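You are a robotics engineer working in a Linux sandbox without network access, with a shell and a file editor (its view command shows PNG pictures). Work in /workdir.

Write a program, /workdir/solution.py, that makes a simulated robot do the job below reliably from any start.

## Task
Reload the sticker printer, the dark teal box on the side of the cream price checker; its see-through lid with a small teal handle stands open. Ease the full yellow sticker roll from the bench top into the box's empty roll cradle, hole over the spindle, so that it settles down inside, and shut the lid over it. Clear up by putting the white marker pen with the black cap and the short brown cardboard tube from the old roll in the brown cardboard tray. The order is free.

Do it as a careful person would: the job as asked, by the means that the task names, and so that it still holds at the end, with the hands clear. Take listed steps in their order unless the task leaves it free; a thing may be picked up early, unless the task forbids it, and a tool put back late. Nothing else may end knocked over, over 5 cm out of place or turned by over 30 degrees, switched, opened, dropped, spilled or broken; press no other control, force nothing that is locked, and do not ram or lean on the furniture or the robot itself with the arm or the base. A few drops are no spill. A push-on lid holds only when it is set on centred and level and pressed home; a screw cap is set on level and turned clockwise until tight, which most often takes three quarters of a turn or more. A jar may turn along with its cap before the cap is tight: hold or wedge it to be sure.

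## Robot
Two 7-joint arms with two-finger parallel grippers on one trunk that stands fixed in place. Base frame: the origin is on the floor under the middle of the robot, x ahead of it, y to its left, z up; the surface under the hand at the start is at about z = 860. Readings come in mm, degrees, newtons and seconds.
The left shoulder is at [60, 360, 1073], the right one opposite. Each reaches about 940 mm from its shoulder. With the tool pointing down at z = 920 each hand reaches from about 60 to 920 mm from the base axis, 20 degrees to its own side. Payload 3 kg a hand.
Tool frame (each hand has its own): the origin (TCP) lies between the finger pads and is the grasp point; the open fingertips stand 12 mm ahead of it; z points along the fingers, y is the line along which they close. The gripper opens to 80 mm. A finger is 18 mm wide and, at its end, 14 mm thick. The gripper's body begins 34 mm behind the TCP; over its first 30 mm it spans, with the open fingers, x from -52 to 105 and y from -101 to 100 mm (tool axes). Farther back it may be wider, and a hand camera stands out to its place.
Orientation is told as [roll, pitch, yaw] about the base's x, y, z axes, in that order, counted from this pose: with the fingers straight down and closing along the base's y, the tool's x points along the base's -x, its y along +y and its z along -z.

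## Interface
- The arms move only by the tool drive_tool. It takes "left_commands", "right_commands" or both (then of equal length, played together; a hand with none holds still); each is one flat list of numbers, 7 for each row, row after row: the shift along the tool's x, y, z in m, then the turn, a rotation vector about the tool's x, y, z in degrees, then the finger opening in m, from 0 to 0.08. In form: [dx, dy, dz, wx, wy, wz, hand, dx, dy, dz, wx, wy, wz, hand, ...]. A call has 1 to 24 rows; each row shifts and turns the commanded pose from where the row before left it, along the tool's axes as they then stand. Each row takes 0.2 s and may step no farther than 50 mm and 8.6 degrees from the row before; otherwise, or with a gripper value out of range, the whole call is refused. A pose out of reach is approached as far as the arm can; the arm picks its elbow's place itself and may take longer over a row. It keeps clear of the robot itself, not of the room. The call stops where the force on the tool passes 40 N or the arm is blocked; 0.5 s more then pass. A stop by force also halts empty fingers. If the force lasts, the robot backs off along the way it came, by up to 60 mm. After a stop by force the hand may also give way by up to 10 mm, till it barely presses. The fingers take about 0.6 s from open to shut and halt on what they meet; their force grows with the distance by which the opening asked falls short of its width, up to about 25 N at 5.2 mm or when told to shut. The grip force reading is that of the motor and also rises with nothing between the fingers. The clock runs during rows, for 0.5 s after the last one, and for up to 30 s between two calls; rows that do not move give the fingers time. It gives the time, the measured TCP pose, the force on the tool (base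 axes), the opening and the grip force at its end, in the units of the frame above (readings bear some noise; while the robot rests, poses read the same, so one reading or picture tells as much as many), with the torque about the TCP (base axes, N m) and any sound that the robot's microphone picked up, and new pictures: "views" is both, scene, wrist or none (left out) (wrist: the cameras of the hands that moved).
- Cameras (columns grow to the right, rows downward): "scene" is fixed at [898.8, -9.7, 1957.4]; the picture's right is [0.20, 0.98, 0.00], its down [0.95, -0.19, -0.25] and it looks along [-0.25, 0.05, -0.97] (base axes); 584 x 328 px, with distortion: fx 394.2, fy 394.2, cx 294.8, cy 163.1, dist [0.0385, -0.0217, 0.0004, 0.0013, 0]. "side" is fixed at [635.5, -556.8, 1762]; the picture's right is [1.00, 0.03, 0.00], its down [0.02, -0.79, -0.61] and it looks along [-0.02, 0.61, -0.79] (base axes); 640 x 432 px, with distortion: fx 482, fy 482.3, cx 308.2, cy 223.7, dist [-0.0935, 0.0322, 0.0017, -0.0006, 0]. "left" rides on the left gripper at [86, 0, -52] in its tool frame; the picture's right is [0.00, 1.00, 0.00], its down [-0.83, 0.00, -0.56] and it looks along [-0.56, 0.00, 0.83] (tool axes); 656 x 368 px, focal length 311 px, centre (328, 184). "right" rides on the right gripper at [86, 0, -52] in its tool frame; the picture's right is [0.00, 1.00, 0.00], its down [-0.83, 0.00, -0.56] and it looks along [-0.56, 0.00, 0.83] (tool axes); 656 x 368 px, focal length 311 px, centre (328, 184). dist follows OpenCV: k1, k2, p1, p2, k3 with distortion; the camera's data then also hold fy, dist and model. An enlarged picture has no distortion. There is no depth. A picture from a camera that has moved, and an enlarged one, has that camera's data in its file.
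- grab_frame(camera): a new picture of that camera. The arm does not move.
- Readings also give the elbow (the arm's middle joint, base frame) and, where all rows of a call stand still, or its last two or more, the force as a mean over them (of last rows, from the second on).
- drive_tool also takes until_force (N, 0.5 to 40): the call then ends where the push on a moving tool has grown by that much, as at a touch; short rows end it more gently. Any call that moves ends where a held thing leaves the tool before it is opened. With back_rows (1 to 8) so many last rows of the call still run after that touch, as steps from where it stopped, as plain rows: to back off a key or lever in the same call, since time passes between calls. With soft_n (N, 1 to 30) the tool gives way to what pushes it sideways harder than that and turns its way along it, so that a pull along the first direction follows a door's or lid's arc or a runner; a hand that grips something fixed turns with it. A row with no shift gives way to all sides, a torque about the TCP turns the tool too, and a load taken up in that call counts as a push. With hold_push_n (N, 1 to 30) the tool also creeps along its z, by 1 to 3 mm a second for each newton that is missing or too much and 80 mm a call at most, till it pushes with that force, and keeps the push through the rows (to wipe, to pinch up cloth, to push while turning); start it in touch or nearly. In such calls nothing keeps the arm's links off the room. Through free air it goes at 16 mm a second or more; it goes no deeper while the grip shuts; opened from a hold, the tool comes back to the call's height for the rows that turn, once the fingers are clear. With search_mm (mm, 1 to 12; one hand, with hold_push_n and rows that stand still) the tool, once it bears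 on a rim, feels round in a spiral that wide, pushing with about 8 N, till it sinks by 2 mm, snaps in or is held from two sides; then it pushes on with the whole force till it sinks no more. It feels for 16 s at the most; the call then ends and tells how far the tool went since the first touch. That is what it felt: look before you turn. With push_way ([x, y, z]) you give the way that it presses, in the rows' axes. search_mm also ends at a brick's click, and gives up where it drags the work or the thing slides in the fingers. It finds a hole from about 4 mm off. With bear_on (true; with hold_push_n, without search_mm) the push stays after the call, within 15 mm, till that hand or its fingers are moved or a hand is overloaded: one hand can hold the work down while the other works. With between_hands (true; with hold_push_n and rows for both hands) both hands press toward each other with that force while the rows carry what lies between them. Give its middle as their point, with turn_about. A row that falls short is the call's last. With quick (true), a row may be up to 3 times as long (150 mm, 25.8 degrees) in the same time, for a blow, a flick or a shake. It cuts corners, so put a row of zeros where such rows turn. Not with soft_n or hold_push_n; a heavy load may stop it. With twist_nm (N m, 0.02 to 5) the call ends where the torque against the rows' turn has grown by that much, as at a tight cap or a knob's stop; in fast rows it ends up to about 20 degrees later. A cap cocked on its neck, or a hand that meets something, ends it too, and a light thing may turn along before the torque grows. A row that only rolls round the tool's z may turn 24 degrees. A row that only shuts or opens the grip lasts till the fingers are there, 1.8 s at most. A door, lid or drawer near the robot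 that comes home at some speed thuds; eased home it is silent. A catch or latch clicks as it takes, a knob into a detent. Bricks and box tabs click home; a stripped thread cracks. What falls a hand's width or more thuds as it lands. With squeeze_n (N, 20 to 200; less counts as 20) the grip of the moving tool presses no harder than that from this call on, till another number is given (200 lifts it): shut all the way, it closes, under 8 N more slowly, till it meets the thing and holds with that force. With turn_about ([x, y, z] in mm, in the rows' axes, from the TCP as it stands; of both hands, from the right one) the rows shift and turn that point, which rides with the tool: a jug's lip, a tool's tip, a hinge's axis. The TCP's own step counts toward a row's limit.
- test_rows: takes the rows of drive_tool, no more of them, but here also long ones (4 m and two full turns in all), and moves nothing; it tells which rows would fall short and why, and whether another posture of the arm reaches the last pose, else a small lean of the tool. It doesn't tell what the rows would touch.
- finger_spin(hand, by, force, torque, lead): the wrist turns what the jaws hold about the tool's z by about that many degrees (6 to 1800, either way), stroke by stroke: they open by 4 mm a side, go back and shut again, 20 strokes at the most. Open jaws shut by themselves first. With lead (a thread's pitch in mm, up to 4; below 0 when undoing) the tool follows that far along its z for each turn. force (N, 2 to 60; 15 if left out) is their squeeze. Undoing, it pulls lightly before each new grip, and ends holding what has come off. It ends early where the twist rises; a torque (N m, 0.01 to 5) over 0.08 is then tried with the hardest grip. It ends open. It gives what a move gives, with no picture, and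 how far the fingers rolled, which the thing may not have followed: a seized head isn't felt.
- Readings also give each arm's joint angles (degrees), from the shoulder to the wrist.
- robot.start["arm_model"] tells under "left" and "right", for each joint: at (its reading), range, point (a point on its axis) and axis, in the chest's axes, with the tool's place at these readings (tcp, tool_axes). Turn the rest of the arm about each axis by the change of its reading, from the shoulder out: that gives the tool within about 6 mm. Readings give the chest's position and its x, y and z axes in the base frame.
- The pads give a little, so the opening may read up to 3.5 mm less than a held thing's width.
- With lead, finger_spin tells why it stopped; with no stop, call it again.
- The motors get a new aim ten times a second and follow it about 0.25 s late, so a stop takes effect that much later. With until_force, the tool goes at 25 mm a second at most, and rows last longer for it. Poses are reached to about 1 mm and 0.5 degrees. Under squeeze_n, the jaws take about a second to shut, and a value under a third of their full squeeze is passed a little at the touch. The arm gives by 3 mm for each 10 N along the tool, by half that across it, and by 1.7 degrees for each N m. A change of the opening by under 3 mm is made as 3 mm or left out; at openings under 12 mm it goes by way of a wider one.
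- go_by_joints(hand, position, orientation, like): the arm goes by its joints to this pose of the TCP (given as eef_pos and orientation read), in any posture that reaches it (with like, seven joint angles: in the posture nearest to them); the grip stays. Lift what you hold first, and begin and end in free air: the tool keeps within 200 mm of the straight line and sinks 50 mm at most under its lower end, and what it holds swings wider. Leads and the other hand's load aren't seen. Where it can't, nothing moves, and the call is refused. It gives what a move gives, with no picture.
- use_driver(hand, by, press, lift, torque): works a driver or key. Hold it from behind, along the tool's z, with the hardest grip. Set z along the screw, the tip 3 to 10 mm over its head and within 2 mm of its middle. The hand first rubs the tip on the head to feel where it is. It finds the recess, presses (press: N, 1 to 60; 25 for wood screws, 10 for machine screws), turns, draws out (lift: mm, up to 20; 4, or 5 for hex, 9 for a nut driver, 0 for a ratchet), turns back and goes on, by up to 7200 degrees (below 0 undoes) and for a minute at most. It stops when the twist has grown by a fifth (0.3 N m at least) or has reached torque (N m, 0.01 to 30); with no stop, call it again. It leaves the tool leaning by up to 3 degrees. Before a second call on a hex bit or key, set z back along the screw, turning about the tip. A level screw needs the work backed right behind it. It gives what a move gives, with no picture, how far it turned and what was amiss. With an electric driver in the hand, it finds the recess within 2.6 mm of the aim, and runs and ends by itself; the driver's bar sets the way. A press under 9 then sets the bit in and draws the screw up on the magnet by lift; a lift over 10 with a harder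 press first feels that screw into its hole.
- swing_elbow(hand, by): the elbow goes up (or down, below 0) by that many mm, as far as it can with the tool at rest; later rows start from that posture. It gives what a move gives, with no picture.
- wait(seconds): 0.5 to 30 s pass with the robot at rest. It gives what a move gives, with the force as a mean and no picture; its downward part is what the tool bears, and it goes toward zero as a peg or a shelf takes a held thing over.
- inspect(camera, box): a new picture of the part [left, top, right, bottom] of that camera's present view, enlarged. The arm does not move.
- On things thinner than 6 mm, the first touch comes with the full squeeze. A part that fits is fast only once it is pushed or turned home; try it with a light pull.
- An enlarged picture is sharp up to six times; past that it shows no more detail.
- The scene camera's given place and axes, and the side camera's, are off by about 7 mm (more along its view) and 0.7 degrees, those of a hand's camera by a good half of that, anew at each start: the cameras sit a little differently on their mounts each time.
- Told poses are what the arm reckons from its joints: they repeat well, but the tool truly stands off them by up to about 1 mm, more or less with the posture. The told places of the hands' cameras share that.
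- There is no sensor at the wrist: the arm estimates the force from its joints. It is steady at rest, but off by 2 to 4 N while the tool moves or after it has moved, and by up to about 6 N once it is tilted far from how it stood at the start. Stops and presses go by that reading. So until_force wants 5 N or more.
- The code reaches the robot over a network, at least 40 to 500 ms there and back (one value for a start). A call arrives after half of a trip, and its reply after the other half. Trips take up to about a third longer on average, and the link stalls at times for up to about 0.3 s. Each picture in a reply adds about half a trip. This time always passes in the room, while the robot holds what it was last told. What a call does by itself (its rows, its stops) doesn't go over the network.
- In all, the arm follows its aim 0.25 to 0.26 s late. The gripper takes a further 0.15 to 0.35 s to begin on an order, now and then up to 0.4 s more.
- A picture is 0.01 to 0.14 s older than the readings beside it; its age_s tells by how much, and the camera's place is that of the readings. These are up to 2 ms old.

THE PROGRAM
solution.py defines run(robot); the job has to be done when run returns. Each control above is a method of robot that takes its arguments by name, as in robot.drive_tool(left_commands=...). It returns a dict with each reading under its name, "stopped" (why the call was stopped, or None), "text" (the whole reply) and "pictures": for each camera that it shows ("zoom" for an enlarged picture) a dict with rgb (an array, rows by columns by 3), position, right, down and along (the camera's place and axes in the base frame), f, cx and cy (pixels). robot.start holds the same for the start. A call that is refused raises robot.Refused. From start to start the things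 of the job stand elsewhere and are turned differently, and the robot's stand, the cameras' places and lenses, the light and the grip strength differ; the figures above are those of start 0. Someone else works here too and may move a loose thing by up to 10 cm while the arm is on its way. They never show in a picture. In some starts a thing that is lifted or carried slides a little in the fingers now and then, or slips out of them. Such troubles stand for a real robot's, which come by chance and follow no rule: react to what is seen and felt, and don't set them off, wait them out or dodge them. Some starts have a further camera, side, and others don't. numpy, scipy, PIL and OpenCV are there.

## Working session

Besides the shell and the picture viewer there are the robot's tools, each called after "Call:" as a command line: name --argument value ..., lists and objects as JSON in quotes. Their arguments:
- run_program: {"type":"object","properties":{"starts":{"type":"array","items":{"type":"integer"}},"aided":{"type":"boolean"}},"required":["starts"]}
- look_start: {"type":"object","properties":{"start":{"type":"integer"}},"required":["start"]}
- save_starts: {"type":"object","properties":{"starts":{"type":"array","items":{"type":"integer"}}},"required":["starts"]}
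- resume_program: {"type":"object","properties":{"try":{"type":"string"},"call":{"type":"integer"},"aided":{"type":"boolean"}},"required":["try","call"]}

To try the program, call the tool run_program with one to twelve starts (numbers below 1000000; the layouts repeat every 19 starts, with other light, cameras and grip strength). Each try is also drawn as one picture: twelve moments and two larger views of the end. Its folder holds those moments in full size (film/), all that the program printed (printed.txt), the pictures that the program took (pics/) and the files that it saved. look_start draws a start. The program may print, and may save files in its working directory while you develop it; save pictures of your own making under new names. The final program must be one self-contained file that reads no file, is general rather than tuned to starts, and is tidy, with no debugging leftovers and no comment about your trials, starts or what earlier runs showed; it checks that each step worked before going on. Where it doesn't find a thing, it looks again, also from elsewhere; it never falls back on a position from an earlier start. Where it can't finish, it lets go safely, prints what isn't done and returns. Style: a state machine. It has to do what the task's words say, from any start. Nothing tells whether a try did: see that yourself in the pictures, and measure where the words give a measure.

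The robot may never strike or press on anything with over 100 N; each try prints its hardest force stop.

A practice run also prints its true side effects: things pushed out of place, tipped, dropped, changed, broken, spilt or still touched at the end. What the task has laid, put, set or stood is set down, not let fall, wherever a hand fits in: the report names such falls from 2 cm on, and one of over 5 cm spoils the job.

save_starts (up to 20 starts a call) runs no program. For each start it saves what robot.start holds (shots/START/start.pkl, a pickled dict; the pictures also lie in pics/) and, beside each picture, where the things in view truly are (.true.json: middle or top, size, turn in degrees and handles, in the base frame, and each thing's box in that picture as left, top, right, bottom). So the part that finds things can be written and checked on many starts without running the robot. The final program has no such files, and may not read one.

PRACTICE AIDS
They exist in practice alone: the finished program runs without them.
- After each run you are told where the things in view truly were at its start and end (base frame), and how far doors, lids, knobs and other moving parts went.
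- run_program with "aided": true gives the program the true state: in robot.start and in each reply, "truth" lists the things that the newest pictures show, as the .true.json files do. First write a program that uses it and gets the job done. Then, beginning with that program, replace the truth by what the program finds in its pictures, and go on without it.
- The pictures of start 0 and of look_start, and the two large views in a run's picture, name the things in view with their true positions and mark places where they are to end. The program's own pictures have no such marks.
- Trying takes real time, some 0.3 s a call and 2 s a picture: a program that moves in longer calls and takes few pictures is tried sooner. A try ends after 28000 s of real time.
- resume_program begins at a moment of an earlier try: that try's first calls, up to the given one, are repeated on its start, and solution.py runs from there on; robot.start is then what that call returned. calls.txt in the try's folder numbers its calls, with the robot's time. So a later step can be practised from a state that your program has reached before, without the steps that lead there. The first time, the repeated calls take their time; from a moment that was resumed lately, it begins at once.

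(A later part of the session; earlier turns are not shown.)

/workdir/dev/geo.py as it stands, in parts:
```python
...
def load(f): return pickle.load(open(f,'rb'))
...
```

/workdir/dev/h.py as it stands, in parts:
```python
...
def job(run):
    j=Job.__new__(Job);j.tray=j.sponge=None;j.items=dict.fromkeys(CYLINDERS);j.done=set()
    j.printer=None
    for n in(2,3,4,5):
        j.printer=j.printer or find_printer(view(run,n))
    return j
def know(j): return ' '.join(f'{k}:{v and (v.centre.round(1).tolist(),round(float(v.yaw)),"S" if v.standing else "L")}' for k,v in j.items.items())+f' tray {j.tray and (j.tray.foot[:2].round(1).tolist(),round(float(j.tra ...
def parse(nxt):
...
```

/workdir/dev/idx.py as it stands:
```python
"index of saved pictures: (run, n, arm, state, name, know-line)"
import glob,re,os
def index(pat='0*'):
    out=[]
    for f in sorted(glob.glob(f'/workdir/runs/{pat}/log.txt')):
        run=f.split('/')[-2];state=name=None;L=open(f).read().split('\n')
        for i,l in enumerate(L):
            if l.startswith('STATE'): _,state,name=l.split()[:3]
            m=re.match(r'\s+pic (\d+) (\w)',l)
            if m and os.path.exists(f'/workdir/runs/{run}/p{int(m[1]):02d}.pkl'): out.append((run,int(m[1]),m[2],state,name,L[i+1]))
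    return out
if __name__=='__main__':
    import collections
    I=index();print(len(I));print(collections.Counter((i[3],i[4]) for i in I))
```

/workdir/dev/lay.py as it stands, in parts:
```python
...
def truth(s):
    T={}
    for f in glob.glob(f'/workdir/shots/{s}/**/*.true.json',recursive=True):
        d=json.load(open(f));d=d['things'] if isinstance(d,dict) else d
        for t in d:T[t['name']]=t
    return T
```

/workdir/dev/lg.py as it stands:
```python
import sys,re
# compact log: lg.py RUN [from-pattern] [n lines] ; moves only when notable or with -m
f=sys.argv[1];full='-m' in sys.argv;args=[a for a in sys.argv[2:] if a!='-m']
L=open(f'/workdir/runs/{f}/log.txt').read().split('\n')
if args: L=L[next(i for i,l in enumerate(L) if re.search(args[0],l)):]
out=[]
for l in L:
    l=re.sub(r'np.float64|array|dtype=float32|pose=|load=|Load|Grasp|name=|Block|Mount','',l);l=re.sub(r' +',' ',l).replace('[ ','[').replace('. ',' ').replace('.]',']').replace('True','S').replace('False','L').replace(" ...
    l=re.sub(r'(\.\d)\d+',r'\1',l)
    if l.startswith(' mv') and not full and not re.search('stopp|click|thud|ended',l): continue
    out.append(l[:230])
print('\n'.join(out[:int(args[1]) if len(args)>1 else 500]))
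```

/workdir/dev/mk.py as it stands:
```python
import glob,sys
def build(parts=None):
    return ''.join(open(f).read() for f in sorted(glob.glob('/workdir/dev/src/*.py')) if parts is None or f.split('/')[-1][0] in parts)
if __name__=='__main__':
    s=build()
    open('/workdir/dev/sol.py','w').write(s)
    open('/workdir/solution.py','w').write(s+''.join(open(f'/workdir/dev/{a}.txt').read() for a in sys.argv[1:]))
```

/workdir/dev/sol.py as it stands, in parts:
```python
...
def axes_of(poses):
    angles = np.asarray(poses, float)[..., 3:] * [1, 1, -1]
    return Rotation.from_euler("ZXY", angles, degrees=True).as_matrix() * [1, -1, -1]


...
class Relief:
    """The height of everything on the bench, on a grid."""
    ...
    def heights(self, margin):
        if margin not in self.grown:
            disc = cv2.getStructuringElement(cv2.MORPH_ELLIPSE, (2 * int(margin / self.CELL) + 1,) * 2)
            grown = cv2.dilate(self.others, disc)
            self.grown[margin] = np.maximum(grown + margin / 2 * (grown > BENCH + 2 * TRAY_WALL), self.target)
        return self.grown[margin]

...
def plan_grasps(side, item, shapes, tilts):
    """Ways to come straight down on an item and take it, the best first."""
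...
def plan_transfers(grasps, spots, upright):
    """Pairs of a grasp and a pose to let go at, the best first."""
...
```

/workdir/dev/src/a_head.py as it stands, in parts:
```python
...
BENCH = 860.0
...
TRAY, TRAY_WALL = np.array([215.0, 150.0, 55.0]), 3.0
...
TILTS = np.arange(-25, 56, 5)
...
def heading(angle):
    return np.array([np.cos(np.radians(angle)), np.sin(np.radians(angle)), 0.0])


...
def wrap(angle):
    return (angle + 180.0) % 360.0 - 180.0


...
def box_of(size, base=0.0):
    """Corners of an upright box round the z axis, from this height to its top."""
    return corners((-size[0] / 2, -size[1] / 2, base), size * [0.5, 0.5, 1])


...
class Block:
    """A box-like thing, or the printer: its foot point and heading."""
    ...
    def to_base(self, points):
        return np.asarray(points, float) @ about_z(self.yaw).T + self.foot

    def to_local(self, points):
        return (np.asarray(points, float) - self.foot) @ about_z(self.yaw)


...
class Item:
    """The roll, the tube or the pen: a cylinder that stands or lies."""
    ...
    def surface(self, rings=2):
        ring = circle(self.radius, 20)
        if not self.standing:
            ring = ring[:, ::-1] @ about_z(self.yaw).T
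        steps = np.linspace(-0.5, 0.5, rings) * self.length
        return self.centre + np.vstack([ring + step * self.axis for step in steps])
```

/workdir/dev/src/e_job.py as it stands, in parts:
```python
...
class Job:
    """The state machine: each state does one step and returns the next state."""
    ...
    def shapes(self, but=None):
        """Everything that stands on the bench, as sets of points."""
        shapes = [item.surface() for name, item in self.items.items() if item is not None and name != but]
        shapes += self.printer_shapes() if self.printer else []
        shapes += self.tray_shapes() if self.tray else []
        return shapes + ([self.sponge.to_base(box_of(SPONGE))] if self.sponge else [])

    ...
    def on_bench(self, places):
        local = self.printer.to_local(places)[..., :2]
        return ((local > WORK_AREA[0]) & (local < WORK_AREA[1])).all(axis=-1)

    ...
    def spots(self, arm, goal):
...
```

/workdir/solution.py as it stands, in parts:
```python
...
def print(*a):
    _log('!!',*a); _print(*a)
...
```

```bash
cd /workdir/dev && python3 lg.py 018_start113 "STATE plan pen" 200 | grep -v "^ know" | head -90; echo ------; python3 lg.py 018_start125 "STATE plan pen" 200 | grep -v "^ pic" | head -120
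```

```text
STATE plan pen
 plan left tray (([915.7, 319.3, 880.1, -16.4, -8 , 30 ]), opening=(38.0), (pen, centre=([20.5, -0 , 24.5]), axis=([0.9, 0 , 0.5])), cost=(17.6))
STATE approach pen
 pic 11 l [916.1 319.3 924.5 -16.8 -8.3 30.4]
STATE take pen
!! take: the fingers missed the pen
STATE recover pen
STATE choose pen
STATE aim pen
 pic 12 l [904.3 318.4 1033.6 -2.2 -0.2 33.8]
 pic 13 l [929.5 259.8 1033.4 -4.6 -0.1 33.8]
STATE plan pen
!! plan: no hand can get at the pen
STATE recover pen
STATE choose pen
STATE aim roll
 pic 14 r [651 154.8 1019.8 28.4 -0.1 34 ]
STATE plan roll
 plan right cradle (([686.3, 177.9, 905.5, 40 , 0 , 45 ]), opening=(74.0), (roll, centre=([-16.6, -0 , 16.6]), axis=([0.7, 0 , -0.7])), cost=(1.6))
STATE approach roll
 pic 15 r [686.2 177.1 951.5 40.1 0 45.1]
STATE take roll
STATE seat_roll roll
 pic 16 r [621.6 -192.2 1021.9 -33.6 -0.1 44.9]
 rolltop [623.2 -194.3 1023.1]
 mv r t 131.7 [666.4 -221.4 966.5 -33.6 0 45 ] err [-0.5 0.6 3.6 -0 0.1 -0.1] gap 50.1 G 31.1 F [-1.2, 1.9, 4.2] E -209 J [76, 26, -63, 127, -45, 17, -85] stopped in row 12 (right hand): the force on the tool changed by as much as
 printer (foot=([668 , -223.5, 860 ]), yaw=-0.5)
STATE check_cradle roll
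 pic 17 r [643.8 -207.2 1071.6 -33.7 -0 44.9]
 rolltop [667.5 -221.9 953.5]
STATE choose roll
STATE shut_lid roll
 mv r t 169.9 [666.8 -179.7 993.9 -180.5 -0.3 -0.2] err [0.1 0.4 0.7 0 -0.1 -0.1] gap 0.0 G 24.2 F [-1.8, 2.7, 11.8] E -269 J [41, 21, -27, 105, 11, 56, 10] click
STATE choose roll
STATE aim pen
 pic 18 l [930.1 260.8 1034.5 -4.3 0.2 33.9]
STATE plan pen
!! plan: no hand can get at the pen
STATE recover pen
STATE choose pen
STATE aim pen
 pic 19 l [930.5 260.7 1048.7 -4.3 0.2 33.9]
STATE plan pen
!! plan: no hand can get at the pen
STATE recover pen
STATE choose pen
STATE aim pen
 pic 20 l [930.4 260.6 1049.3 -4.3 0.2 34 ]
STATE plan pen
!! plan: no hand can get at the pen
STATE recover pen
STATE choose pen
STATE aim pen
 pic 21 l [930.8 260.4 1064.6 -4.3 0.2 34 ]
STATE plan pen
 plan left tray (([921.3, 272.7, 880.9, 2.5, -12 , 20 ]), opening=(32.0), (pen, centre=([44.9, -0 , 28.7]), axis=([0.9, 0 , 0.3])), cost=(79.7))
STATE approach pen
 pic 22 l [921.8 273.2 931.9 2.5 -11.7 19.9]
STATE take pen
STATE set_down pen
 pic 23 l [840.2 171.7 940.8 -30.2 -0.1 15 ]
STATE check_tray pen
 pic 24 l [860 154.1 1069.2 -9.9 0.1 34 ]
STATE choose pen
!! The job is done.

------
STATE plan pen
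 plan left tray (([760.6, 282.3, 874.9, 115.7, 0 , -20 ]), opening=(40.0), (pen, centre=([-37.4, 0 , 20 ]), axis=([-0.9, -0 , 0.3])), cost=(14.3))
STATE approach pen
 know {roll: ([721.5, 109.6, 882.0], 0, S), tube: ([667.1, 332.9, 882.0], 0, S), pen: ([777.6, 245.5, 869.0], 295, L)} tray (([976.9, 179 ]), -1.1) sp [609.6 8.7]
STATE take pen
STATE set_down pen
 mv l t 53.7 [905.1 192.4 954.9 180 0 -20 ] err [-95.7 60 0.9 -42.1 0 -0.1] gap 0.0 G 29.4 F [1.3, 0.3, 0.9] E 300 J [18, 37, -15, 88, 30, 43, -54] stopped in row 5 (left hand): the held thing left the tool; the commanded pose is 
!! set_down: the pen slipped out of the fingers
STATE recover pen
STATE choose pen
STATE aim tube
 know {roll: ([721.5, 109.6, 882.0], 0, S), tube: ([666.9, 330.4, 882.0], 0, S), pen: None} tray (([976.9, 179 ]), -1.1) sp [609.6 8.7]
STATE plan tube
 plan left tray (([666.9, 330.4, 897 , 0 , 0 , 30 ]), opening=(50.0), (tube, centre=([-7.5, 0 , 13 ]), axis=([0.5, 0 , -0.9])), cost=(0.4))
STATE approach tube
 know {roll: ([721.5, 109.6, 882.0], 0, S), tube: ([666.4, 330.6, 882.0], 0, S), pen: None} tray (([976.9, 179 ]), -1.1) sp [609.6 8.7]
STATE take tube
STATE set_down tube
 know {roll: ([721.5, 109.6, 882.0], 0, S), tube: None, pen: None} tray (([976.9, 179 ]), -1.1) sp [609.6 8.7]
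STATE check_tray tube
 know {roll: ([721.5, 109.6, 882.0], 0, S), tube: ([916.7, 168.2, 885.0], 180, np.S_), pen: ([811.9, 234.1, 869.0], 306, L)} tray (([975.1, 178.4]), -0.8) sp [609.6 8.7]
 know {roll: ([721.5, 109.6, 882.0], 0, S), tube: ([917.3, 167.8, 885.0], 0, S), pen: ([811.9, 234.1, 869.0], 306, L)} tray (([975.1, 178.4]), -0.8) sp [609.6 8.7]
STATE choose tube
STATE aim pen
 know {roll: ([721.5, 109.6, 882.0], 0, S), tube: ([919.9, 166.8, 885.0], 0, S), pen: ([813.1, 235.4, 869.0], 307, L)} tray (([975.1, 178.4]), -0.8) sp [609.6 8.7]
STATE plan pen
 plan left bench (([795.1, 259.4, 873.9, 126.9, 0 , 10 ]), opening=(40.0), (pen, centre=([-30.4, 0 , -0.4]), axis=([-1 , -0 , -0.2])), cost=(8.8))
STATE approach pen
 know {roll: ([721.5, 109.6, 882.0], 0, S), tube: ([919.9, 166.8, 885.0], 0, S), pen: ([813.2, 235.0, 869.0], 307, L)} tray (([975.1, 178.4]), -0.8) sp [609.6 8.7]
STATE take pen
STATE set_down pen
 know {roll: ([721.2, 109.3, 882.0], 0, S), tube: ([919.9, 166.8, 885.0], 0, S), pen: None} tray (([975.1, 178.4]), -0.8) sp [609.6 8.7]
STATE choose pen
STATE aim roll
 know {roll: ([722.7, 109.4, 882.0], 0, S), tube: ([919.9, 166.8, 885.0], 0, S), pen: ([670.4, 179.8, 869.0], 165, L)} tray (([975.1, 178.4]), -0.8) sp [609.6 8.7]
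STATE plan roll
 plan right cradle (([722.7, 109.4, 905.5, 40 , 0 , 45 ]), opening=(74.0), (roll, centre=([-16.6, -0 , 16.6]), axis=([0.7, 0 , -0.7])), cost=(1.7))
STATE approach roll
 know {roll: ([722.8, 109.3, 882.0], 0, S), tube: ([919.9, 166.8, 885.0], 0, S), pen: ([670.4, 179.8, 869.0], 165, L)} tray (([975.1, 178.4]), -0.8) sp [609.6 8.7]
STATE take roll
STATE seat_roll roll
 rolltop [622.7 -197.9 1022.1]
 mv r t 153.3 [666.1 -223.9 966.5 -32.8 0 45 ] err [0.1 0.1 3.3 0.1 -0.4 -0.2] gap 51.2 G 38.2 F [0.8, 0.3, 1.7] E -169 J [83, 34, -70, 129, -24, 12, -101] stopped in row 12 (right hand): the force on the tool changed by as much a
 printer (foot=([667.1, -225.1, 860 ]), yaw=0.1)
STATE check_cradle roll
 rolltop [665.7 -225.9 953.4]
STATE choose roll
STATE shut_lid roll
 mv r t 187.3 [664.8 -181.4 993 -179.9 -0.1 0 ] err [0.1 0.6 0.5 0.1 -0.1 -0 ] gap 0.0 G 29.8 F [-0.4, 2.3, 7.8] E -269 J [41, 20, -27, 105, 11, 57, 9] click
STATE choose roll
STATE aim pen
 know {roll: None, tube: ([919.9, 166.8, 885.0], 0, S), pen: ([669.6, 181.2, 869.0], 165, L)} tray (([975.1, 178.4]), -0.8) sp [609.5 8.2]
STATE plan pen
 plan left bench (([669.6, 181.2, 875.3, -15 , 0 , 25 ]), opening=(40.0), (pen, centre=([-2.7, 0 , 5.7]), axis=([-0.9, -0 , -0.4])), cost=(0.0))
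STATE approach pen
 know {roll: None, tube: ([919.9, 166.8, 885.0], 0, S), pen: ([668.8, 181.1, 869.0], 165, L)} tray (([975.1, 178.4]), -0.8) sp [609.5 8.2]
STATE take pen
STATE set_down pen
 know {roll: None, tube: ([919.9, 166.8, 885.0], 0, S), pen: None} tray (([975.1, 178.4]), -0.8) sp [609.5 8.2]
STATE choose pen
STATE aim pen
 know {roll: None, tube: ([919.9, 166.8, 885.0], 0, S), pen: ([696.8, 135.2, 869.0], 165, L)} tray (([975.1, 178.4]), -0.8) sp [609.7 8.6]
STATE plan pen
 plan left bench (([696.8, 135.2, 875.3, -15 , 0 , 25 ]), opening=(40.0), (pen, centre=([-2.7, 0 , 5.7]), axis=([-0.9, -0 , -0.4])), cost=(0.1))
STATE approach pen
 know {roll: None, tube: ([919.9, 166.8, 885.0], 0, S), pen: ([696.7, 134.5, 869.0], 166, L)} tray (([975.1, 178.4]), -0.8) sp [609.7 8.6]
STATE take pen
STATE set_down pen
 know {roll: None, tube: ([919.9, 166.8, 885.0], 0, S), pen: None} tray (([975.1, 178.4]), -0.8) sp [609.7 8.6]
STATE choose pen
STATE aim pen
 know {roll: None, tube: ([919.9, 166.8, 885.0], 0, S), pen: ([696.8, 134.8, 869.0], 165, L)} tray (([975.1, 178.4]), -0.8) sp [611.2 8.1]
STATE plan pen
 plan left tray (([682.3, 138.7, 878.1, -15 , -4 , 40 ]), opening=(38.0), (pen, centre=([5.7, -0 , 16.6]), axis=([-0.8, -0 , -0.6])), cost=(4.9))
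STATE approach pen
 know {roll: None, tube: ([919.9, 166.8, 885.0], 0, S), pen: ([695.2, 134.8, 869.0], 165, L)} tray (([975.1, 178.4]), -0.8) sp [611.2 8.1]
STATE take pen
STATE set_down pen
 mv l t 274.7 [951.5 202.8 959.7 0 0 40 ] err [-195.4 -47.1 -9.6 -11 -2.9 0.1] gap 0.0 G 28.4 F [-0.9, 2.0, 2.2] E 283 J [21, 30, -4, 113, 6, -3, -178] stopped in row 4 (left hand): the held thing left the tool; the commanded pose
!! set_down: the pen slipped out of the fingers
STATE recover pen
STATE choose pen
STATE search pen
 know {roll: None, tube: ([919.9, 166.8, 885.0], 0, S), pen: ([747.8, 146.0, 869.0], 170, L)} tray (([975.1, 178.4]), -0.8) sp [609.6 8.8]
STATE aim pen
 know {roll: None, tube: ([919.9, 166.8, 885.0], 0, S), pen: ([747.4, 145.9, 869.0], 170, L)} tray (([975.1, 178.4]), -0.8) sp [609.6 8.8]
STATE plan pen
 plan left tray (([732.7, 148.4, 877.9, -9.6, -4 , 50 ]), opening=(38.0), (pen, centre=([2.8, -0 , 17.2]), axis=([-0.6, -0 , -0.8])), cost=(5.8))
STATE approach pen
 know {roll: None, tube: ([919.9, 166.8, 885.0], 0, S), pen: ([747.5, 146.4, 869.0], 170, L)} tray (([975.1, 178.4]), -0.8) sp [609.6 8.8]
STATE take pen
STATE set_down pen
 know {roll: None, tube: ([919.9, 166.8, 885.0], 0, S), pen: None} tray (([975.1, 178.4]), -0.8) sp [609.6 8.8]
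STATE check_tray pen
 know {roll: None, tube: ([917.9, 168.0, 885.0], 0, S), pen: ([964.7, 202.8, 872.0], 180, L)} tray (([976.2, 179 ]), -0.8) sp [609.6 8.8]
 know {roll: None, tube: ([917.9, 168.0, 885.0], 0, S), pen: ([962.0, 203.7, 872.0], 180, L)} tray (([976.2, 179 ]), -0.8) sp [609.6 8.8]
STATE choose pen
!! The job is done.
```

```bash
cd /workdir/dev && cat > t28.py <<'E'
from h import *
from idx import *
import types,time
from collections import Counter
for run,n in(('018_start115',17),('018_start113',18),('018_start125',None)):
    I=index(run)
    if n is None: n=[i for i in I if i[3]=='aim' and i[4]=='pen'][-3][1]
    nxt=[i for i in I if i[1]==n][0][5];it,tray=parse(nxt)
    j=job(run);j.items,j.tray,j.name,j.tries=it,tray,'pen',Counter();j.done={'roll','lid','tube'}
    pen=j.items['pen'];print(run,know(j))
    for side,goal in((1,'tray'),(-1,'tray'),(1,'bench'),(-1,'bench')):
        t0=time.time()
        sp=j.spots(types.SimpleNamespace(side=side),goal)
        g=plan_grasps(side,pen,j.shapes(but='pen'),TILTS)
        p=plan_transfers(g,sp,False)
        print('  ',side,goal,len(g),len(sp.poses),len(p),f'{time.time()-t0:.1f}s')
        for G in g[:3]:print('      g',G.pose,G.opening,round(G.cost),G.load.centre,G.load.axis)
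        if p:
            G,rel=p[0];print('      ',G.pose,rel,(rel[:3]+axes_of(rel)@G.load.centre)[2]-sp.floor-9)
E
python3 t28.py; grep -c "cannot follow" /workdir/runs/018_start115/log.txt /workdir/runs/018_start113/log.txt /workdir/runs/018_start125/log.txt; grep "cannot follow" /workdir/runs/018_start115/log.txt | head -20
```

```text
018_start115 roll:None tube:([891.0, 138.0, 885.0], 0, 'S') pen:([882.6, 256.9, 869.0], 7, 'L') tray ([950.9, 150.4], 0.4) sp None
   1 tray 0 2371 0 1.1s
   -1 tray 0 0 0 0.1s
   1 bench 0 21060 0 1.5s
   -1 bench 0 6337 0 0.3s
018_start113 roll:None tube:([841.2, 117.6, 885.0], 0, 'S') pen:([971.3, 257.3, 869.0], 343, 'L') tray ([900.2, 147.5], 0.4) sp None
   1 tray 0 6855 0 0.4s
   -1 tray 0 157 0 0.2s
   1 bench 0 24499 0 0.9s
   -1 bench 0 10547 0 0.4s
018_start125 roll:None tube:([919.9, 166.8, 885.0], 0, 'S') pen:([696.8, 135.2, 869.0], 165, 'L') tray ([975.1, 178.4], -0.8) sp None
   1 tray 13325 1547 0 4.3s
      g [696.8 135.2 875.3 -15.    0.   25. ] 40.0 0 [-2.7  0.   5.7] [-0.9 -0.  -0.4]
      g [696.8 135.2 874.9 -15.    0.   20. ] 40.0 1 [-2.  -0.   5.6] [-0.9 -0.  -0.3]
      g [696.8 135.2 875.6 -15.    0.   30. ] 40.0 1 [-3.3 -0.   5.7] [-0.9 -0.  -0.5]
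   -1 tray 6878 0 0 1.6s
      g [696.8 135.2 875.3 -15.    0.   25. ] 40.0 2 [-2.7  0.   5.7] [-0.9 -0.  -0.4]
      g [696.8 135.2 874.9 -15.    0.   20. ] 40.0 2 [-2.  -0.   5.6] [-0.9 -0.  -0.3]
      g [696.8 135.2 875.6 -15.    0.   30. ] 40.0 2 [-3.3 -0.   5.7] [-0.9 -0.  -0.5]
   1 bench 13325 24674 1 3.5s
      g [696.8 135.2 875.3 -15.    0.   25. ] 40.0 0 [-2.7  0.   5.7] [-0.9 -0.  -0.4]
      g [696.8 135.2 874.9 -15.    0.   20. ] 40.0 1 [-2.  -0.   5.6] [-0.9 -0.  -0.3]
      g [696.8 135.2 875.6 -15.    0.   30. ] 40.0 1 [-3.3 -0.   5.7] [-0.9 -0.  -0.5]
       [696.8 135.2 875.3 -15.    0.   25. ] [697.  133.7 875.3 -15.    0.   25. ] 4.4264368170843227e-07
   -1 bench 6878 11135 1 1.9s
      g [696.8 135.2 875.3 -15.    0.   25. ] 40.0 2 [-2.7  0.   5.7] [-0.9 -0.  -0.4]
      g [696.8 135.2 874.9 -15.    0.   20. ] 40.0 2 [-2.  -0.   5.6] [-0.9 -0.  -0.3]
      g [696.8 135.2 875.6 -15.    0.   30. ] 40.0 2 [-3.3 -0.   5.7] [-0.9 -0.  -0.5]
       [696.8 135.2 875.3 -15.    0.   25. ] [697.  133.7 875.3  45.    0.   25. ] 4.4264368170843227e-07
/workdir/runs/018_start115/log.txt:0
/workdir/runs/018_start113/log.txt:0
/workdir/runs/018_start125/log.txt:0
```

```bash
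cd /workdir/dev && ls ../shots | tr '\n' ' ' && ls ../shots/0 ../shots/0/* && python3 -c "
import json,glob
f=sorted(glob.glob('/workdir/shots/0/**/*scene*.true.json',recursive=True))[0]
print(json.dumps(json.load(open(f)))[:3000])"; cat lay.py
```

```text
0 1 10 11 12 13 14 15 16 17 18 2 3 4 5 6 7 8 9 ../shots/0/start.pkl

../shots/0:
pics
start.pkl

../shots/0/pics:
000_left.json
000_left.png
000_left.true.json
000_right.json
000_right.png
000_right.true.json
000_scene.json
000_scene.png
000_scene.true.json
000_side.json
000_side.png
000_side.true.json
{"time_s": 0.0, "things": [{"name": "sticker roll", "centre": [741.0, 93.0, 882.0], "size": [52.0, 52.0, 44.0], "yaw": 124.0, "tilt": 0, "foot_top_z": [860.0, 904.0], "box": [311, 189, 331, 210]}, {"name": "sticker roll bay", "top": [667.0, -224.0, 905.0], "size": [65.0, 66.0], "yaw": 180.0}, {"name": "sticker roll lid", "centre": [667.0, -288.0, 1013.0], "handles": [[667.0, -317.0, 1044.0]], "moves": "turns", "axis": [1.0, 0.0, 0.0], "pivot": [668.0, -273.0, 959.0], "now": 105.0, "shut_open": [0.0, 105.0], "box": [149, 174, 182, 207]}, {"name": "marker pen", "centre": [874.0, 314.0, 869.0], "size": [135.0, 20.0, 18.0], "yaw": -33.0, "tilt": 0, "foot_top_z": [860.0, 878.0], "box": [399, 209, 421, 258]}, {"name": "cardboard delivery tray", "centre": [900.0, 150.0, 887.0], "size": [215.0, 150.0, 55.0], "yaw": 180.0, "tilt": 0, "foot_top_z": [860.0, 915.0], "box": [318, 208, 395, 302]}, {"name": "empty roll core", "centre": [677.0, 281.0, 882.0], "size": [27.0, 27.0, 44.0], "yaw": -95.0, "tilt": 0, "foot_top_z": [860.0, 904.0], "box": [375, 159, 388, 172]}, {"name": "print button", "centre": [737.0, -217.0, 1011.0], "handles": [[737.0, -217.0, 1015.0]], "moves": "slides", "axis": [0.0, 0.0, -1.0], "now": -0.0, "shut_open":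 [0.0, 3.0], "box": [195, 209, 204, 218]}, {"name": "power button", "centre": [793.0, -217.0, 1011.0], "handles": [[793.0, -217.0, 1015.0]], "moves": "slides", "axis": [0.0, 0.0, -1.0], "now": -0.0, "shut_open": [0.0, 3.0], "box": [197, 232, 207, 241]}, {"name": "battery pack", "centre": [604.0, -220.0, 897.0], "size": [38.0, 70.0, 34.0], "yaw": 180.0, "tilt": 0, "foot_top_z": [880.0, 914.0], "box": [187, 163, 215, 179]}, {"name": "green tea price tag", "centre": [650.0, -542.0, 1105.0], "size": [78.0, 39.0, 7.0], "yaw": 180.0, "tilt": 76, "foot_top_z": [1085.0, 1125.0], "box": [27, 180, 46, 217]}, {"name": "green tea bottle", "centre": [491.0, -606.0, 1203.0], "size": [58.0, 56.0, 146.0], "yaw": -166.0, "tilt": 0, "foot_top_z": [1130.0, 1276.0], "box": [-4, 116, 10, 143]}, {"name": "green tea bottle", "centre": [555.0, -612.0, 1203.0], "size": [58.0, 56.0, 146.0], "yaw": 165.0, "tilt": 0, "foot_top_z": [1130.0, 1276.0], "box": [-4, 146, 8, 171]}, {"name": "green tea bottle", "centre": [619.0, -609.0, 1203.0], "size": [58.0, 56.0, 146.0], "yaw": -172.0, "tilt": 0, "foot_top_z": [1130.0, 1276.0], "box": [-4, 173, 9, 200]}, {"name": "green tea bottle", "centre": [683.0, -606.0, 1203.0], "size": [58.0, 56.0, 146.0], "yaw": 148.0, "tilt": 0, "foot_top_z": [1130.0, 1276.0], "box": [-4, 203, 11, 231]}, {"name": "green tea bottle", "centre": [747.0, -612.0, 1203.0], "size": [58.0, 56.0, 146.0], "yaw": 170.0, "tilt": 0, "foot_top_z": [1130.0, 1276.0], "box": [-4, 234, 8, 262]}, {"name": "green tea price tag", "centre": [280.0, -542.0, 1105.0], "size": [78.0, 39.0, 7.0], "yaw": 180.0, "tilt": 76, "foot_top_z": [1085.0, 1125.0], "box": [24, 33, 41, 68]}]}
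import json,glob,numpy as np
def truth(s):
    T={}
    for f in glob.glob(f'/workdir/shots/{s}/**/*.true.json',recursive=True):
        d=json.load(open(f));d=d['things'] if isinstance(d,dict) else d
        for t in d:T[t['name']]=t
    return T
```

```bash
cd /workdir/dev
python3 - <<'E'
from lay import *
for s in range(19):
    T=truth(s)
    f=lambda n:(T[n].get('centre') or T[n].get('top'))[:2]+[T[n].get('yaw')] if n in T else None
    sp=[n for n in T if 'sponge' in n]
    print(s,'bay',f('sticker roll bay'),'roll',f('sticker roll'),'pen',f('marker pen'),'tube',f('empty roll core'),'tray',f('cardboard delivery tray'),'sp',sp and f(sp[0]))
E
```

```text
0 bay [667.0, -224.0, 180.0] roll [741.0, 93.0, 124.0] pen [874.0, 314.0, -33.0] tube [677.0, 281.0, -95.0] tray [900.0, 150.0, 180.0] sp []
1 bay [717.0, -224.0, 180.0] roll [755.0, 167.0, 139.0] pen [830.0, 292.0, 8.0] tube [811.0, 95.0, -51.0] tray [950.0, 150.0, 180.0] sp [660.0, 10.0, None]
2 bay [667.0, -224.0, 180.0] roll [581.0, 139.0, -155.0] pen [761.0, 293.0, 89.0] tube [593.0, 222.0, -19.0] tray [900.0, 150.0, 180.0] sp []
3 bay [667.0, -224.0, 180.0] roll [738.0, 55.0, 140.0] pen [954.0, 286.0, -21.0] tube [663.0, 270.0, 42.0] tray [900.0, 150.0, 180.0] sp []
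4 bay [667.0, -224.0, 180.0] roll [616.0, 147.0, 6.0] pen [829.0, 302.0, 9.0] tube [631.0, 253.0, 13.0] tray [900.0, 150.0, 180.0] sp []
5 bay [668.0, -224.0, -180.0] roll [641.0, 112.0, -29.0] pen [890.0, 328.0, 177.0] tube [728.0, 27.0, -111.0] tray [900.0, 150.0, -180.0] sp [610.0, 10.0, None]
6 bay [667.0, -224.0, 180.0] roll [639.0, 179.0, -10.0] pen [735.0, 228.0, 110.0] tube [753.0, 41.0, -136.0] tray [900.0, 150.0, 180.0] sp []
7 bay [667.0, -224.0, 180.0] roll [586.0, 146.0, 10.0] pen [755.0, 277.0, -6.0] tube [518.0, 217.0, -150.0] tray [900.0, 150.0, 180.0] sp []
8 bay [667.0, -224.0, 180.0] roll [725.0, 86.0, -44.0] pen [780.0, 241.0, -97.0] tube [590.0, 120.0, 89.0] tray [946.0, 168.0, -172.0] sp []
9 bay [668.0, -324.0, -180.0] roll [719.0, -9.0, -88.0] pen [786.0, 171.0, 7.0] tube [747.0, 221.0, 10.0] tray [900.0, 50.0, -180.0] sp []
10 bay [718.0, -274.0, -180.0] roll [768.0, 16.0, -151.0] pen [961.0, 272.0, 160.0] tube [652.0, 218.0, 54.0] tray [950.0, 100.0, -180.0] sp []
11 bay [668.0, -224.0, -180.0] roll [722.0, 111.0, -50.0] pen [777.0, 244.0, -64.0] tube [667.0, 331.0, 42.0] tray [976.0, 179.0, 179.0] sp [610.0, 10.0, None]
12 bay [668.0, -224.0, -180.0] roll [701.0, 48.0, 98.0] pen [914.0, 302.0, 62.0] tube [561.0, 201.0, 30.0] tray [900.0, 150.0, -180.0] sp [610.0, 10.0, None]
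13 bay [668.0, -224.0, -180.0] roll [742.0, 131.0, 160.0] pen [822.0, 289.0, -27.0] tube [556.0, 128.0, 96.0] tray [900.0, 150.0, -180.0] sp []
14 bay [668.0, -224.0, -180.0] roll [721.0, 113.0, 28.0] pen [903.0, 289.0, -23.0] tube [770.0, 326.0, 74.0] tray [900.0, 150.0, -180.0] sp []
15 bay [667.0, -224.0, 180.0] roll [741.0, 141.0, -158.0] pen [815.0, 294.0, -48.0] tube [549.0, 220.0, -165.0] tray [900.0, 150.0, 180.0] sp []
16 bay [668.0, -274.0, -180.0] roll [575.0, 86.0, -74.0] pen [863.0, 211.0, -12.0] tube [551.0, 171.0, 117.0] tray [900.0, 100.0, -180.0] sp [610.0, -40.0, None]
17 bay [667.0, -224.0, 180.0] roll [621.0, 138.0, -43.0] pen [853.0, 296.0, -136.0] tube [738.0, 225.0, 38.0] tray [900.0, 150.0, 180.0] sp [610.0, 10.0, None]
18 bay [667.0, -224.0, 180.0] roll [686.0, 178.0, -128.0] pen [944.0, 317.0, -6.0] tube [844.0, 323.0, 19.0] tray [900.0, 150.0, 180.0] sp [610.0, 10.0, None]
```

```bash
cd /workdir/runs && ls | tail -30; ls 018_start115 | head -20; cat 018_start115/printed.txt | tail -20; ls 018_start115/film
```

```text
014_start39
014_start47
014_start48
015_start1
015_start2
015_start3
015_start9
016_start2
016_start3
017_start100
017_start101
017_start102
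017_start103
017_start104
017_start105
017_start106
017_start107
017_start108
017_start109
018_start110
018_start111
018_start112
018_start113
018_start114
018_start115
018_start116
018_start117
018_start118
018_start122
018_start125
calls.txt
film
film.png
log.txt
p01.pkl
p02.pkl
p03.pkl
p04.pkl
p05.pkl
p06.pkl
p07.pkl
p08.pkl
p09.pkl
p10.pkl
p11.pkl
p12.pkl
p13.pkl
p14.pkl
p15.pkl
p16.pkl
approach: the pen is no longer where it was
plan: no hand can get at the pen
plan: no hand can get at the pen
plan: no hand can get at the pen
plan: no hand can get at the pen
plan: no hand can get at the pen
plan: no hand can get at the pen
plan: no hand can get at the pen
plan: no hand can get at the pen
plan: no hand can get at the pen
Not done: the pen isn't in the tray
00_0s.png
01_19s.png
02_33s.png
03_50s.png
04_62s.png
05_82s.png
06_93s.png
07_111s.png
08_126s.png
09_153s.png
10_174s.png
11_206s.png
```

```bash
cd /workdir/dev && cat > t30.py <<'E'
"Monte Carlo: pens moved by up to 10 cm"
from h import *
from lay import truth
from collections import Counter
import types,time,sys
def layout(s):
    T=truth(s);j=Job.__new__(Job);j.done=set();j.tries=Counter();j.name='pen'
    c=lambda n:np.array(T[n]['centre'],float)
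    j.printer=Block(np.append(T['sticker roll bay']['top'][:2],BENCH),0.)
    j.tray=Block(np.append(c('cardboard delivery tray')[:2],BENCH),wrap(2*T['cardboard delivery tray']['yaw'])/2)
    j.sponge=Block(j.printer.to_base([-57,234,0]),0.)
    j.items={'roll':Item('roll',c('sticker roll'),0,True),'tube':Item('tube',c('empty roll core'),0,True),'pen':Item('pen',c('marker pen'),T['marker pen']['yaw'])}
    return j
def cases(per,margin=8,seed=0):
    rng=np.random.default_rng(seed)
    for s in range(19):
        j=layout(s);pen=j.items['pen'];H=Relief(j.shapes(but='pen')+[j.tray.to_base(box_of(TRAY))]);k=0
        while k<per:
            p=replace(pen,centre=pen.centre+rng.uniform(40,100)*heading(rng.uniform(0,360)),yaw=pen.yaw+rng.uniform(-25,25))
            pts=p.surface(20);cells=((pts[:,:2]-H.LOW)/H.CELL+.5).astype(int)
            if H.heights(margin)[cells[:,1],cells[:,0]].max()>BENCH+1 or not j.on_bench(pts).all():continue
            k+=1;jj=layout(s);jj.items['pen']=p;yield s,jj
if __name__=='__main__':
    n=bad=0
    for s,j in cases(int(sys.argv[1])):
        pen=j.items['pen'];j.items['roll']=j.items['tube']=None;n+=1
        g=plan_grasps(1,pen,j.shapes(but='pen'),TILTS) or plan_grasps(-1,pen,j.shapes(but='pen'),TILTS)
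        if not g:
            bad+=1;print(s,pen.centre[:2],round(wrap(2*pen.yaw)/2),'tray-local',j.tray.to_local(pen.centre)[:2],flush=True)
    print(bad,'of',n)
E
time python3 t30.py 8
```

```text
3 [1007.9  251.9] -18 tray-local [107.9 101.9]
3 [1028.2  289. ] -7 tray-local [128.2 139. ]
3 [1028.1  242.4] -40 tray-local [128.1  92.4]
10 [1015.1  230.3] -22 tray-local [ 65.1 130.3]
10 [1013.8  240.8] -7 tray-local [ 63.8 140.8]
10 [1013.2  250.6] -44 tray-local [ 63.2 150.6]
12 [979. 297.] 58 tray-local [ 79. 147.]
16 [957.3 215.8] 12 tray-local [ 57.3 115.8]
18 [1040.1  330.6] 0 tray-local [140.1 180.6]
18 [987.  262.4] 3 tray-local [ 87.  112.4]
18 [978.5 295.9] 11 tray-local [ 78.5 145.9]
18 [1000.1  295.2] -1 tray-local [100.1 145.2]
12 of 152
real	3m5.102s
user	2m50.331s
sys	0m5.978s
```

```bash
cd /workdir/runs && grep -H "^!!" 01[0147]_*/log.txt 018_*/log.txt | grep -v "job is done" | sed 's/\/log.txt:!!//' | sort | uniq -c | cut -c1-130 | head -50; cat /workdir/dev/inj.txt; grep -n "def " /workdir/dev/src/b_vision.py
```

```text
      1 010_start11 approach: the pen is no longer where it was
      1 010_start14 approach: the pen is no longer where it was
      1 010_start16 take: the hand met something on its way down to the pen
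      1 010_start17 take: the fingers missed the tube
      1 010_start3 approach: the roll is no longer where it was
      1 011_start34 approach: the pen is no longer where it was
      1 014_start38 approach: the roll is no longer where it was
      1 014_start39 Not done: the roll isn't in the cradle; the lid isn't shut; the tube isn't in the tray
      1 014_start48 Not done: the roll isn't in the cradle; the lid isn't shut
      1 014_start48 aim: the right arm was stopped: stopped in row 4 (right hand): the force on the tool passed its limit at 40 N 
      1 014_start48 aim: the right arm was stopped: stopped in row 4 (right hand): the force on the tool passed its limit at 41 N 
      1 014_start48 aim: the right arm was stopped: stopped in row 4 (right hand): the force on the tool passed its limit at 47 N 
      1 014_start48 aim: the right arm was stopped: stopped in row 4 (right hand): the force on the tool passed its limit at 48 N 
      1 014_start48 aim: the right arm was stopped: stopped in row 4 (right hand): the force on the tool passed its limit at 54 N 
      1 014_start48 check_cradle: the roll isn't down in the cradle
      3 014_start48 check_tray: the tube isn't to be seen in the tray
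      2 014_start48 plan: no hand can get at the roll
      1 017_start100 approach: the tube is no longer where it was
      1 017_start100 seat_roll: the roll slipped out of the fingers
      1 017_start100 take: the right arm was stopped: stopped in row 3 (right hand): the held thing left the tool; the commanded p
      2 017_start101 approach: the pen is no longer where it was
      1 017_start102 approach: the pen is no longer where it was
      1 017_start103 set_down: the pen slipped out of the fingers
      1 017_start108 approach: the pen is no longer where it was
      1 017_start109 approach: the tube is no longer where it was
      1 018_start111 take: the roll slipped out of the fingers
      4 018_start113 plan: no hand can get at the pen
      1 018_start113 take: the fingers missed the pen
      1 018_start115 Not done: the pen isn't in the tray
      1 018_start115 approach: the pen is no longer where it was
      9 018_start115 plan: no hand can get at the pen
      2 018_start125 set_down: the pen slipped out of the fingers

# ---- fault injection (practice only)
_SC={539:'tube_bench',536:'roll_bench',549:'tube_tray'}
_F=set()
def _sc(self): return _SC.get(int(self.robot.start['left_eef_pos'][0]),'pen_mid')
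def _drop(arm,tilt,rise):
    p=raised(arm.pose,rise);arm.drive(p);p=p.copy();p[5]+=tilt;arm.drive(p)
    o=arm.opening;arm.fingers(80);arm.fingers(o);_log('INJECTED drop')
_sd=Job.set_down;_sr=Job.seat_roll;_lg=Job.let_go
def set_down(self):
    s=_sc(self)
    if s=='tube_bench' and self.name=='tube' and s not in _F: _F.add(s);_drop(self.arm,-55,15)
    if s=='pen_mid' and self.name=='pen' and s not in _F: _F.add(s);_drop(self.arm,0,50)
    return _sd(self)
def seat_roll(self):
    s=_sc(self)
    if s=='roll_bench' and s not in _F: _F.add(s);_drop(self.arm,-65,15)
    if s=='pen_mid' and 'r' not in _F: _F.add('r');_drop(self.arm,0,30)
    return _sr(self)
def let_go(self,landed):
    if _sc(self)=='tube_tray' and self.name=='tube' and 't' not in _F:
        _F.add('t');p=raised(self.arm.pose,60);self.arm.drive(p);p=p.copy();p[5]+=50;p[2]+=25;self.arm.drive(p);_log('INJECTED tilt')
    return _lg(self,landed)
Job.set_down=set_down;Job.seat_roll=seat_roll;Job.let_go=let_go
MOST_TRIES=4
11:    def from_tool(self, points):
18:    def __init__(self, picture, mount, gap):
35:    def yellow(self):
39:    def brown(self):
43:    def green(self):
47:    def crimson(self):
50:    def pixels(self, seen):
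53:    def project(self, points):
56:    def on_plane(self, pixels, height):
61:    def fill(self, pixels, grow=0):
67:    def without(self, shapes):
75:    def sample(self, image, points):
82:    def shows(self, points, known):
86:    def blobs(self, mask, height, smallest, largest):
97:    def seeds(self, mask, height, spacing, where):
105:def read(image, pixels, border=cv2.BORDER_CONSTANT):
113:def known_mean(values, least=0.3):
120:def calibrate(picture, gap):
132:    def contrast(guess, light, reach):
148:def fit_outline(view, weight, shape, starts, steps, tether=0.0):
157:    def outline(pose):
160:    def covered(pose):
172:def fit_disc(view, centre, radius, height_sd=0.01):
186:        def misses(trial):
195:def find_spindle(view, near):
207:def find_printer(view):
227:def block_at(pose):
231:def find_block(view, colour, known, shape, where):
244:def in_picture(view, points):
248:def tray_was_moved(view, known, tray):
258:def fit_item(view, name, weight, near, standing):
262:    def item(pose):
270:def find_standing_tube(view, known, where, floor=BENCH):
279:    def ring(centres, inset):
293:def find_packed_tube(view, known, where, floor):
307:        def seen(image, points):
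317:def find_tube(view, known, where):
329:def find_roll_top(view, known, where, height, height_sd=0.01):
347:def find_roll(view, known, where):
363:def still_lies(view, item):
372:def pen_contrasts(view, centres, yaws):
381:    def patch(along, across):
385:    def weakest(steps):
400:def pen_likeness(view, centres, yaws):
405:def fit_pen(view, pen):
407:    def moved(shifts):
412:    def contrasts(shifts):
424:def find_pen(view, known, where, floor=BENCH):
```

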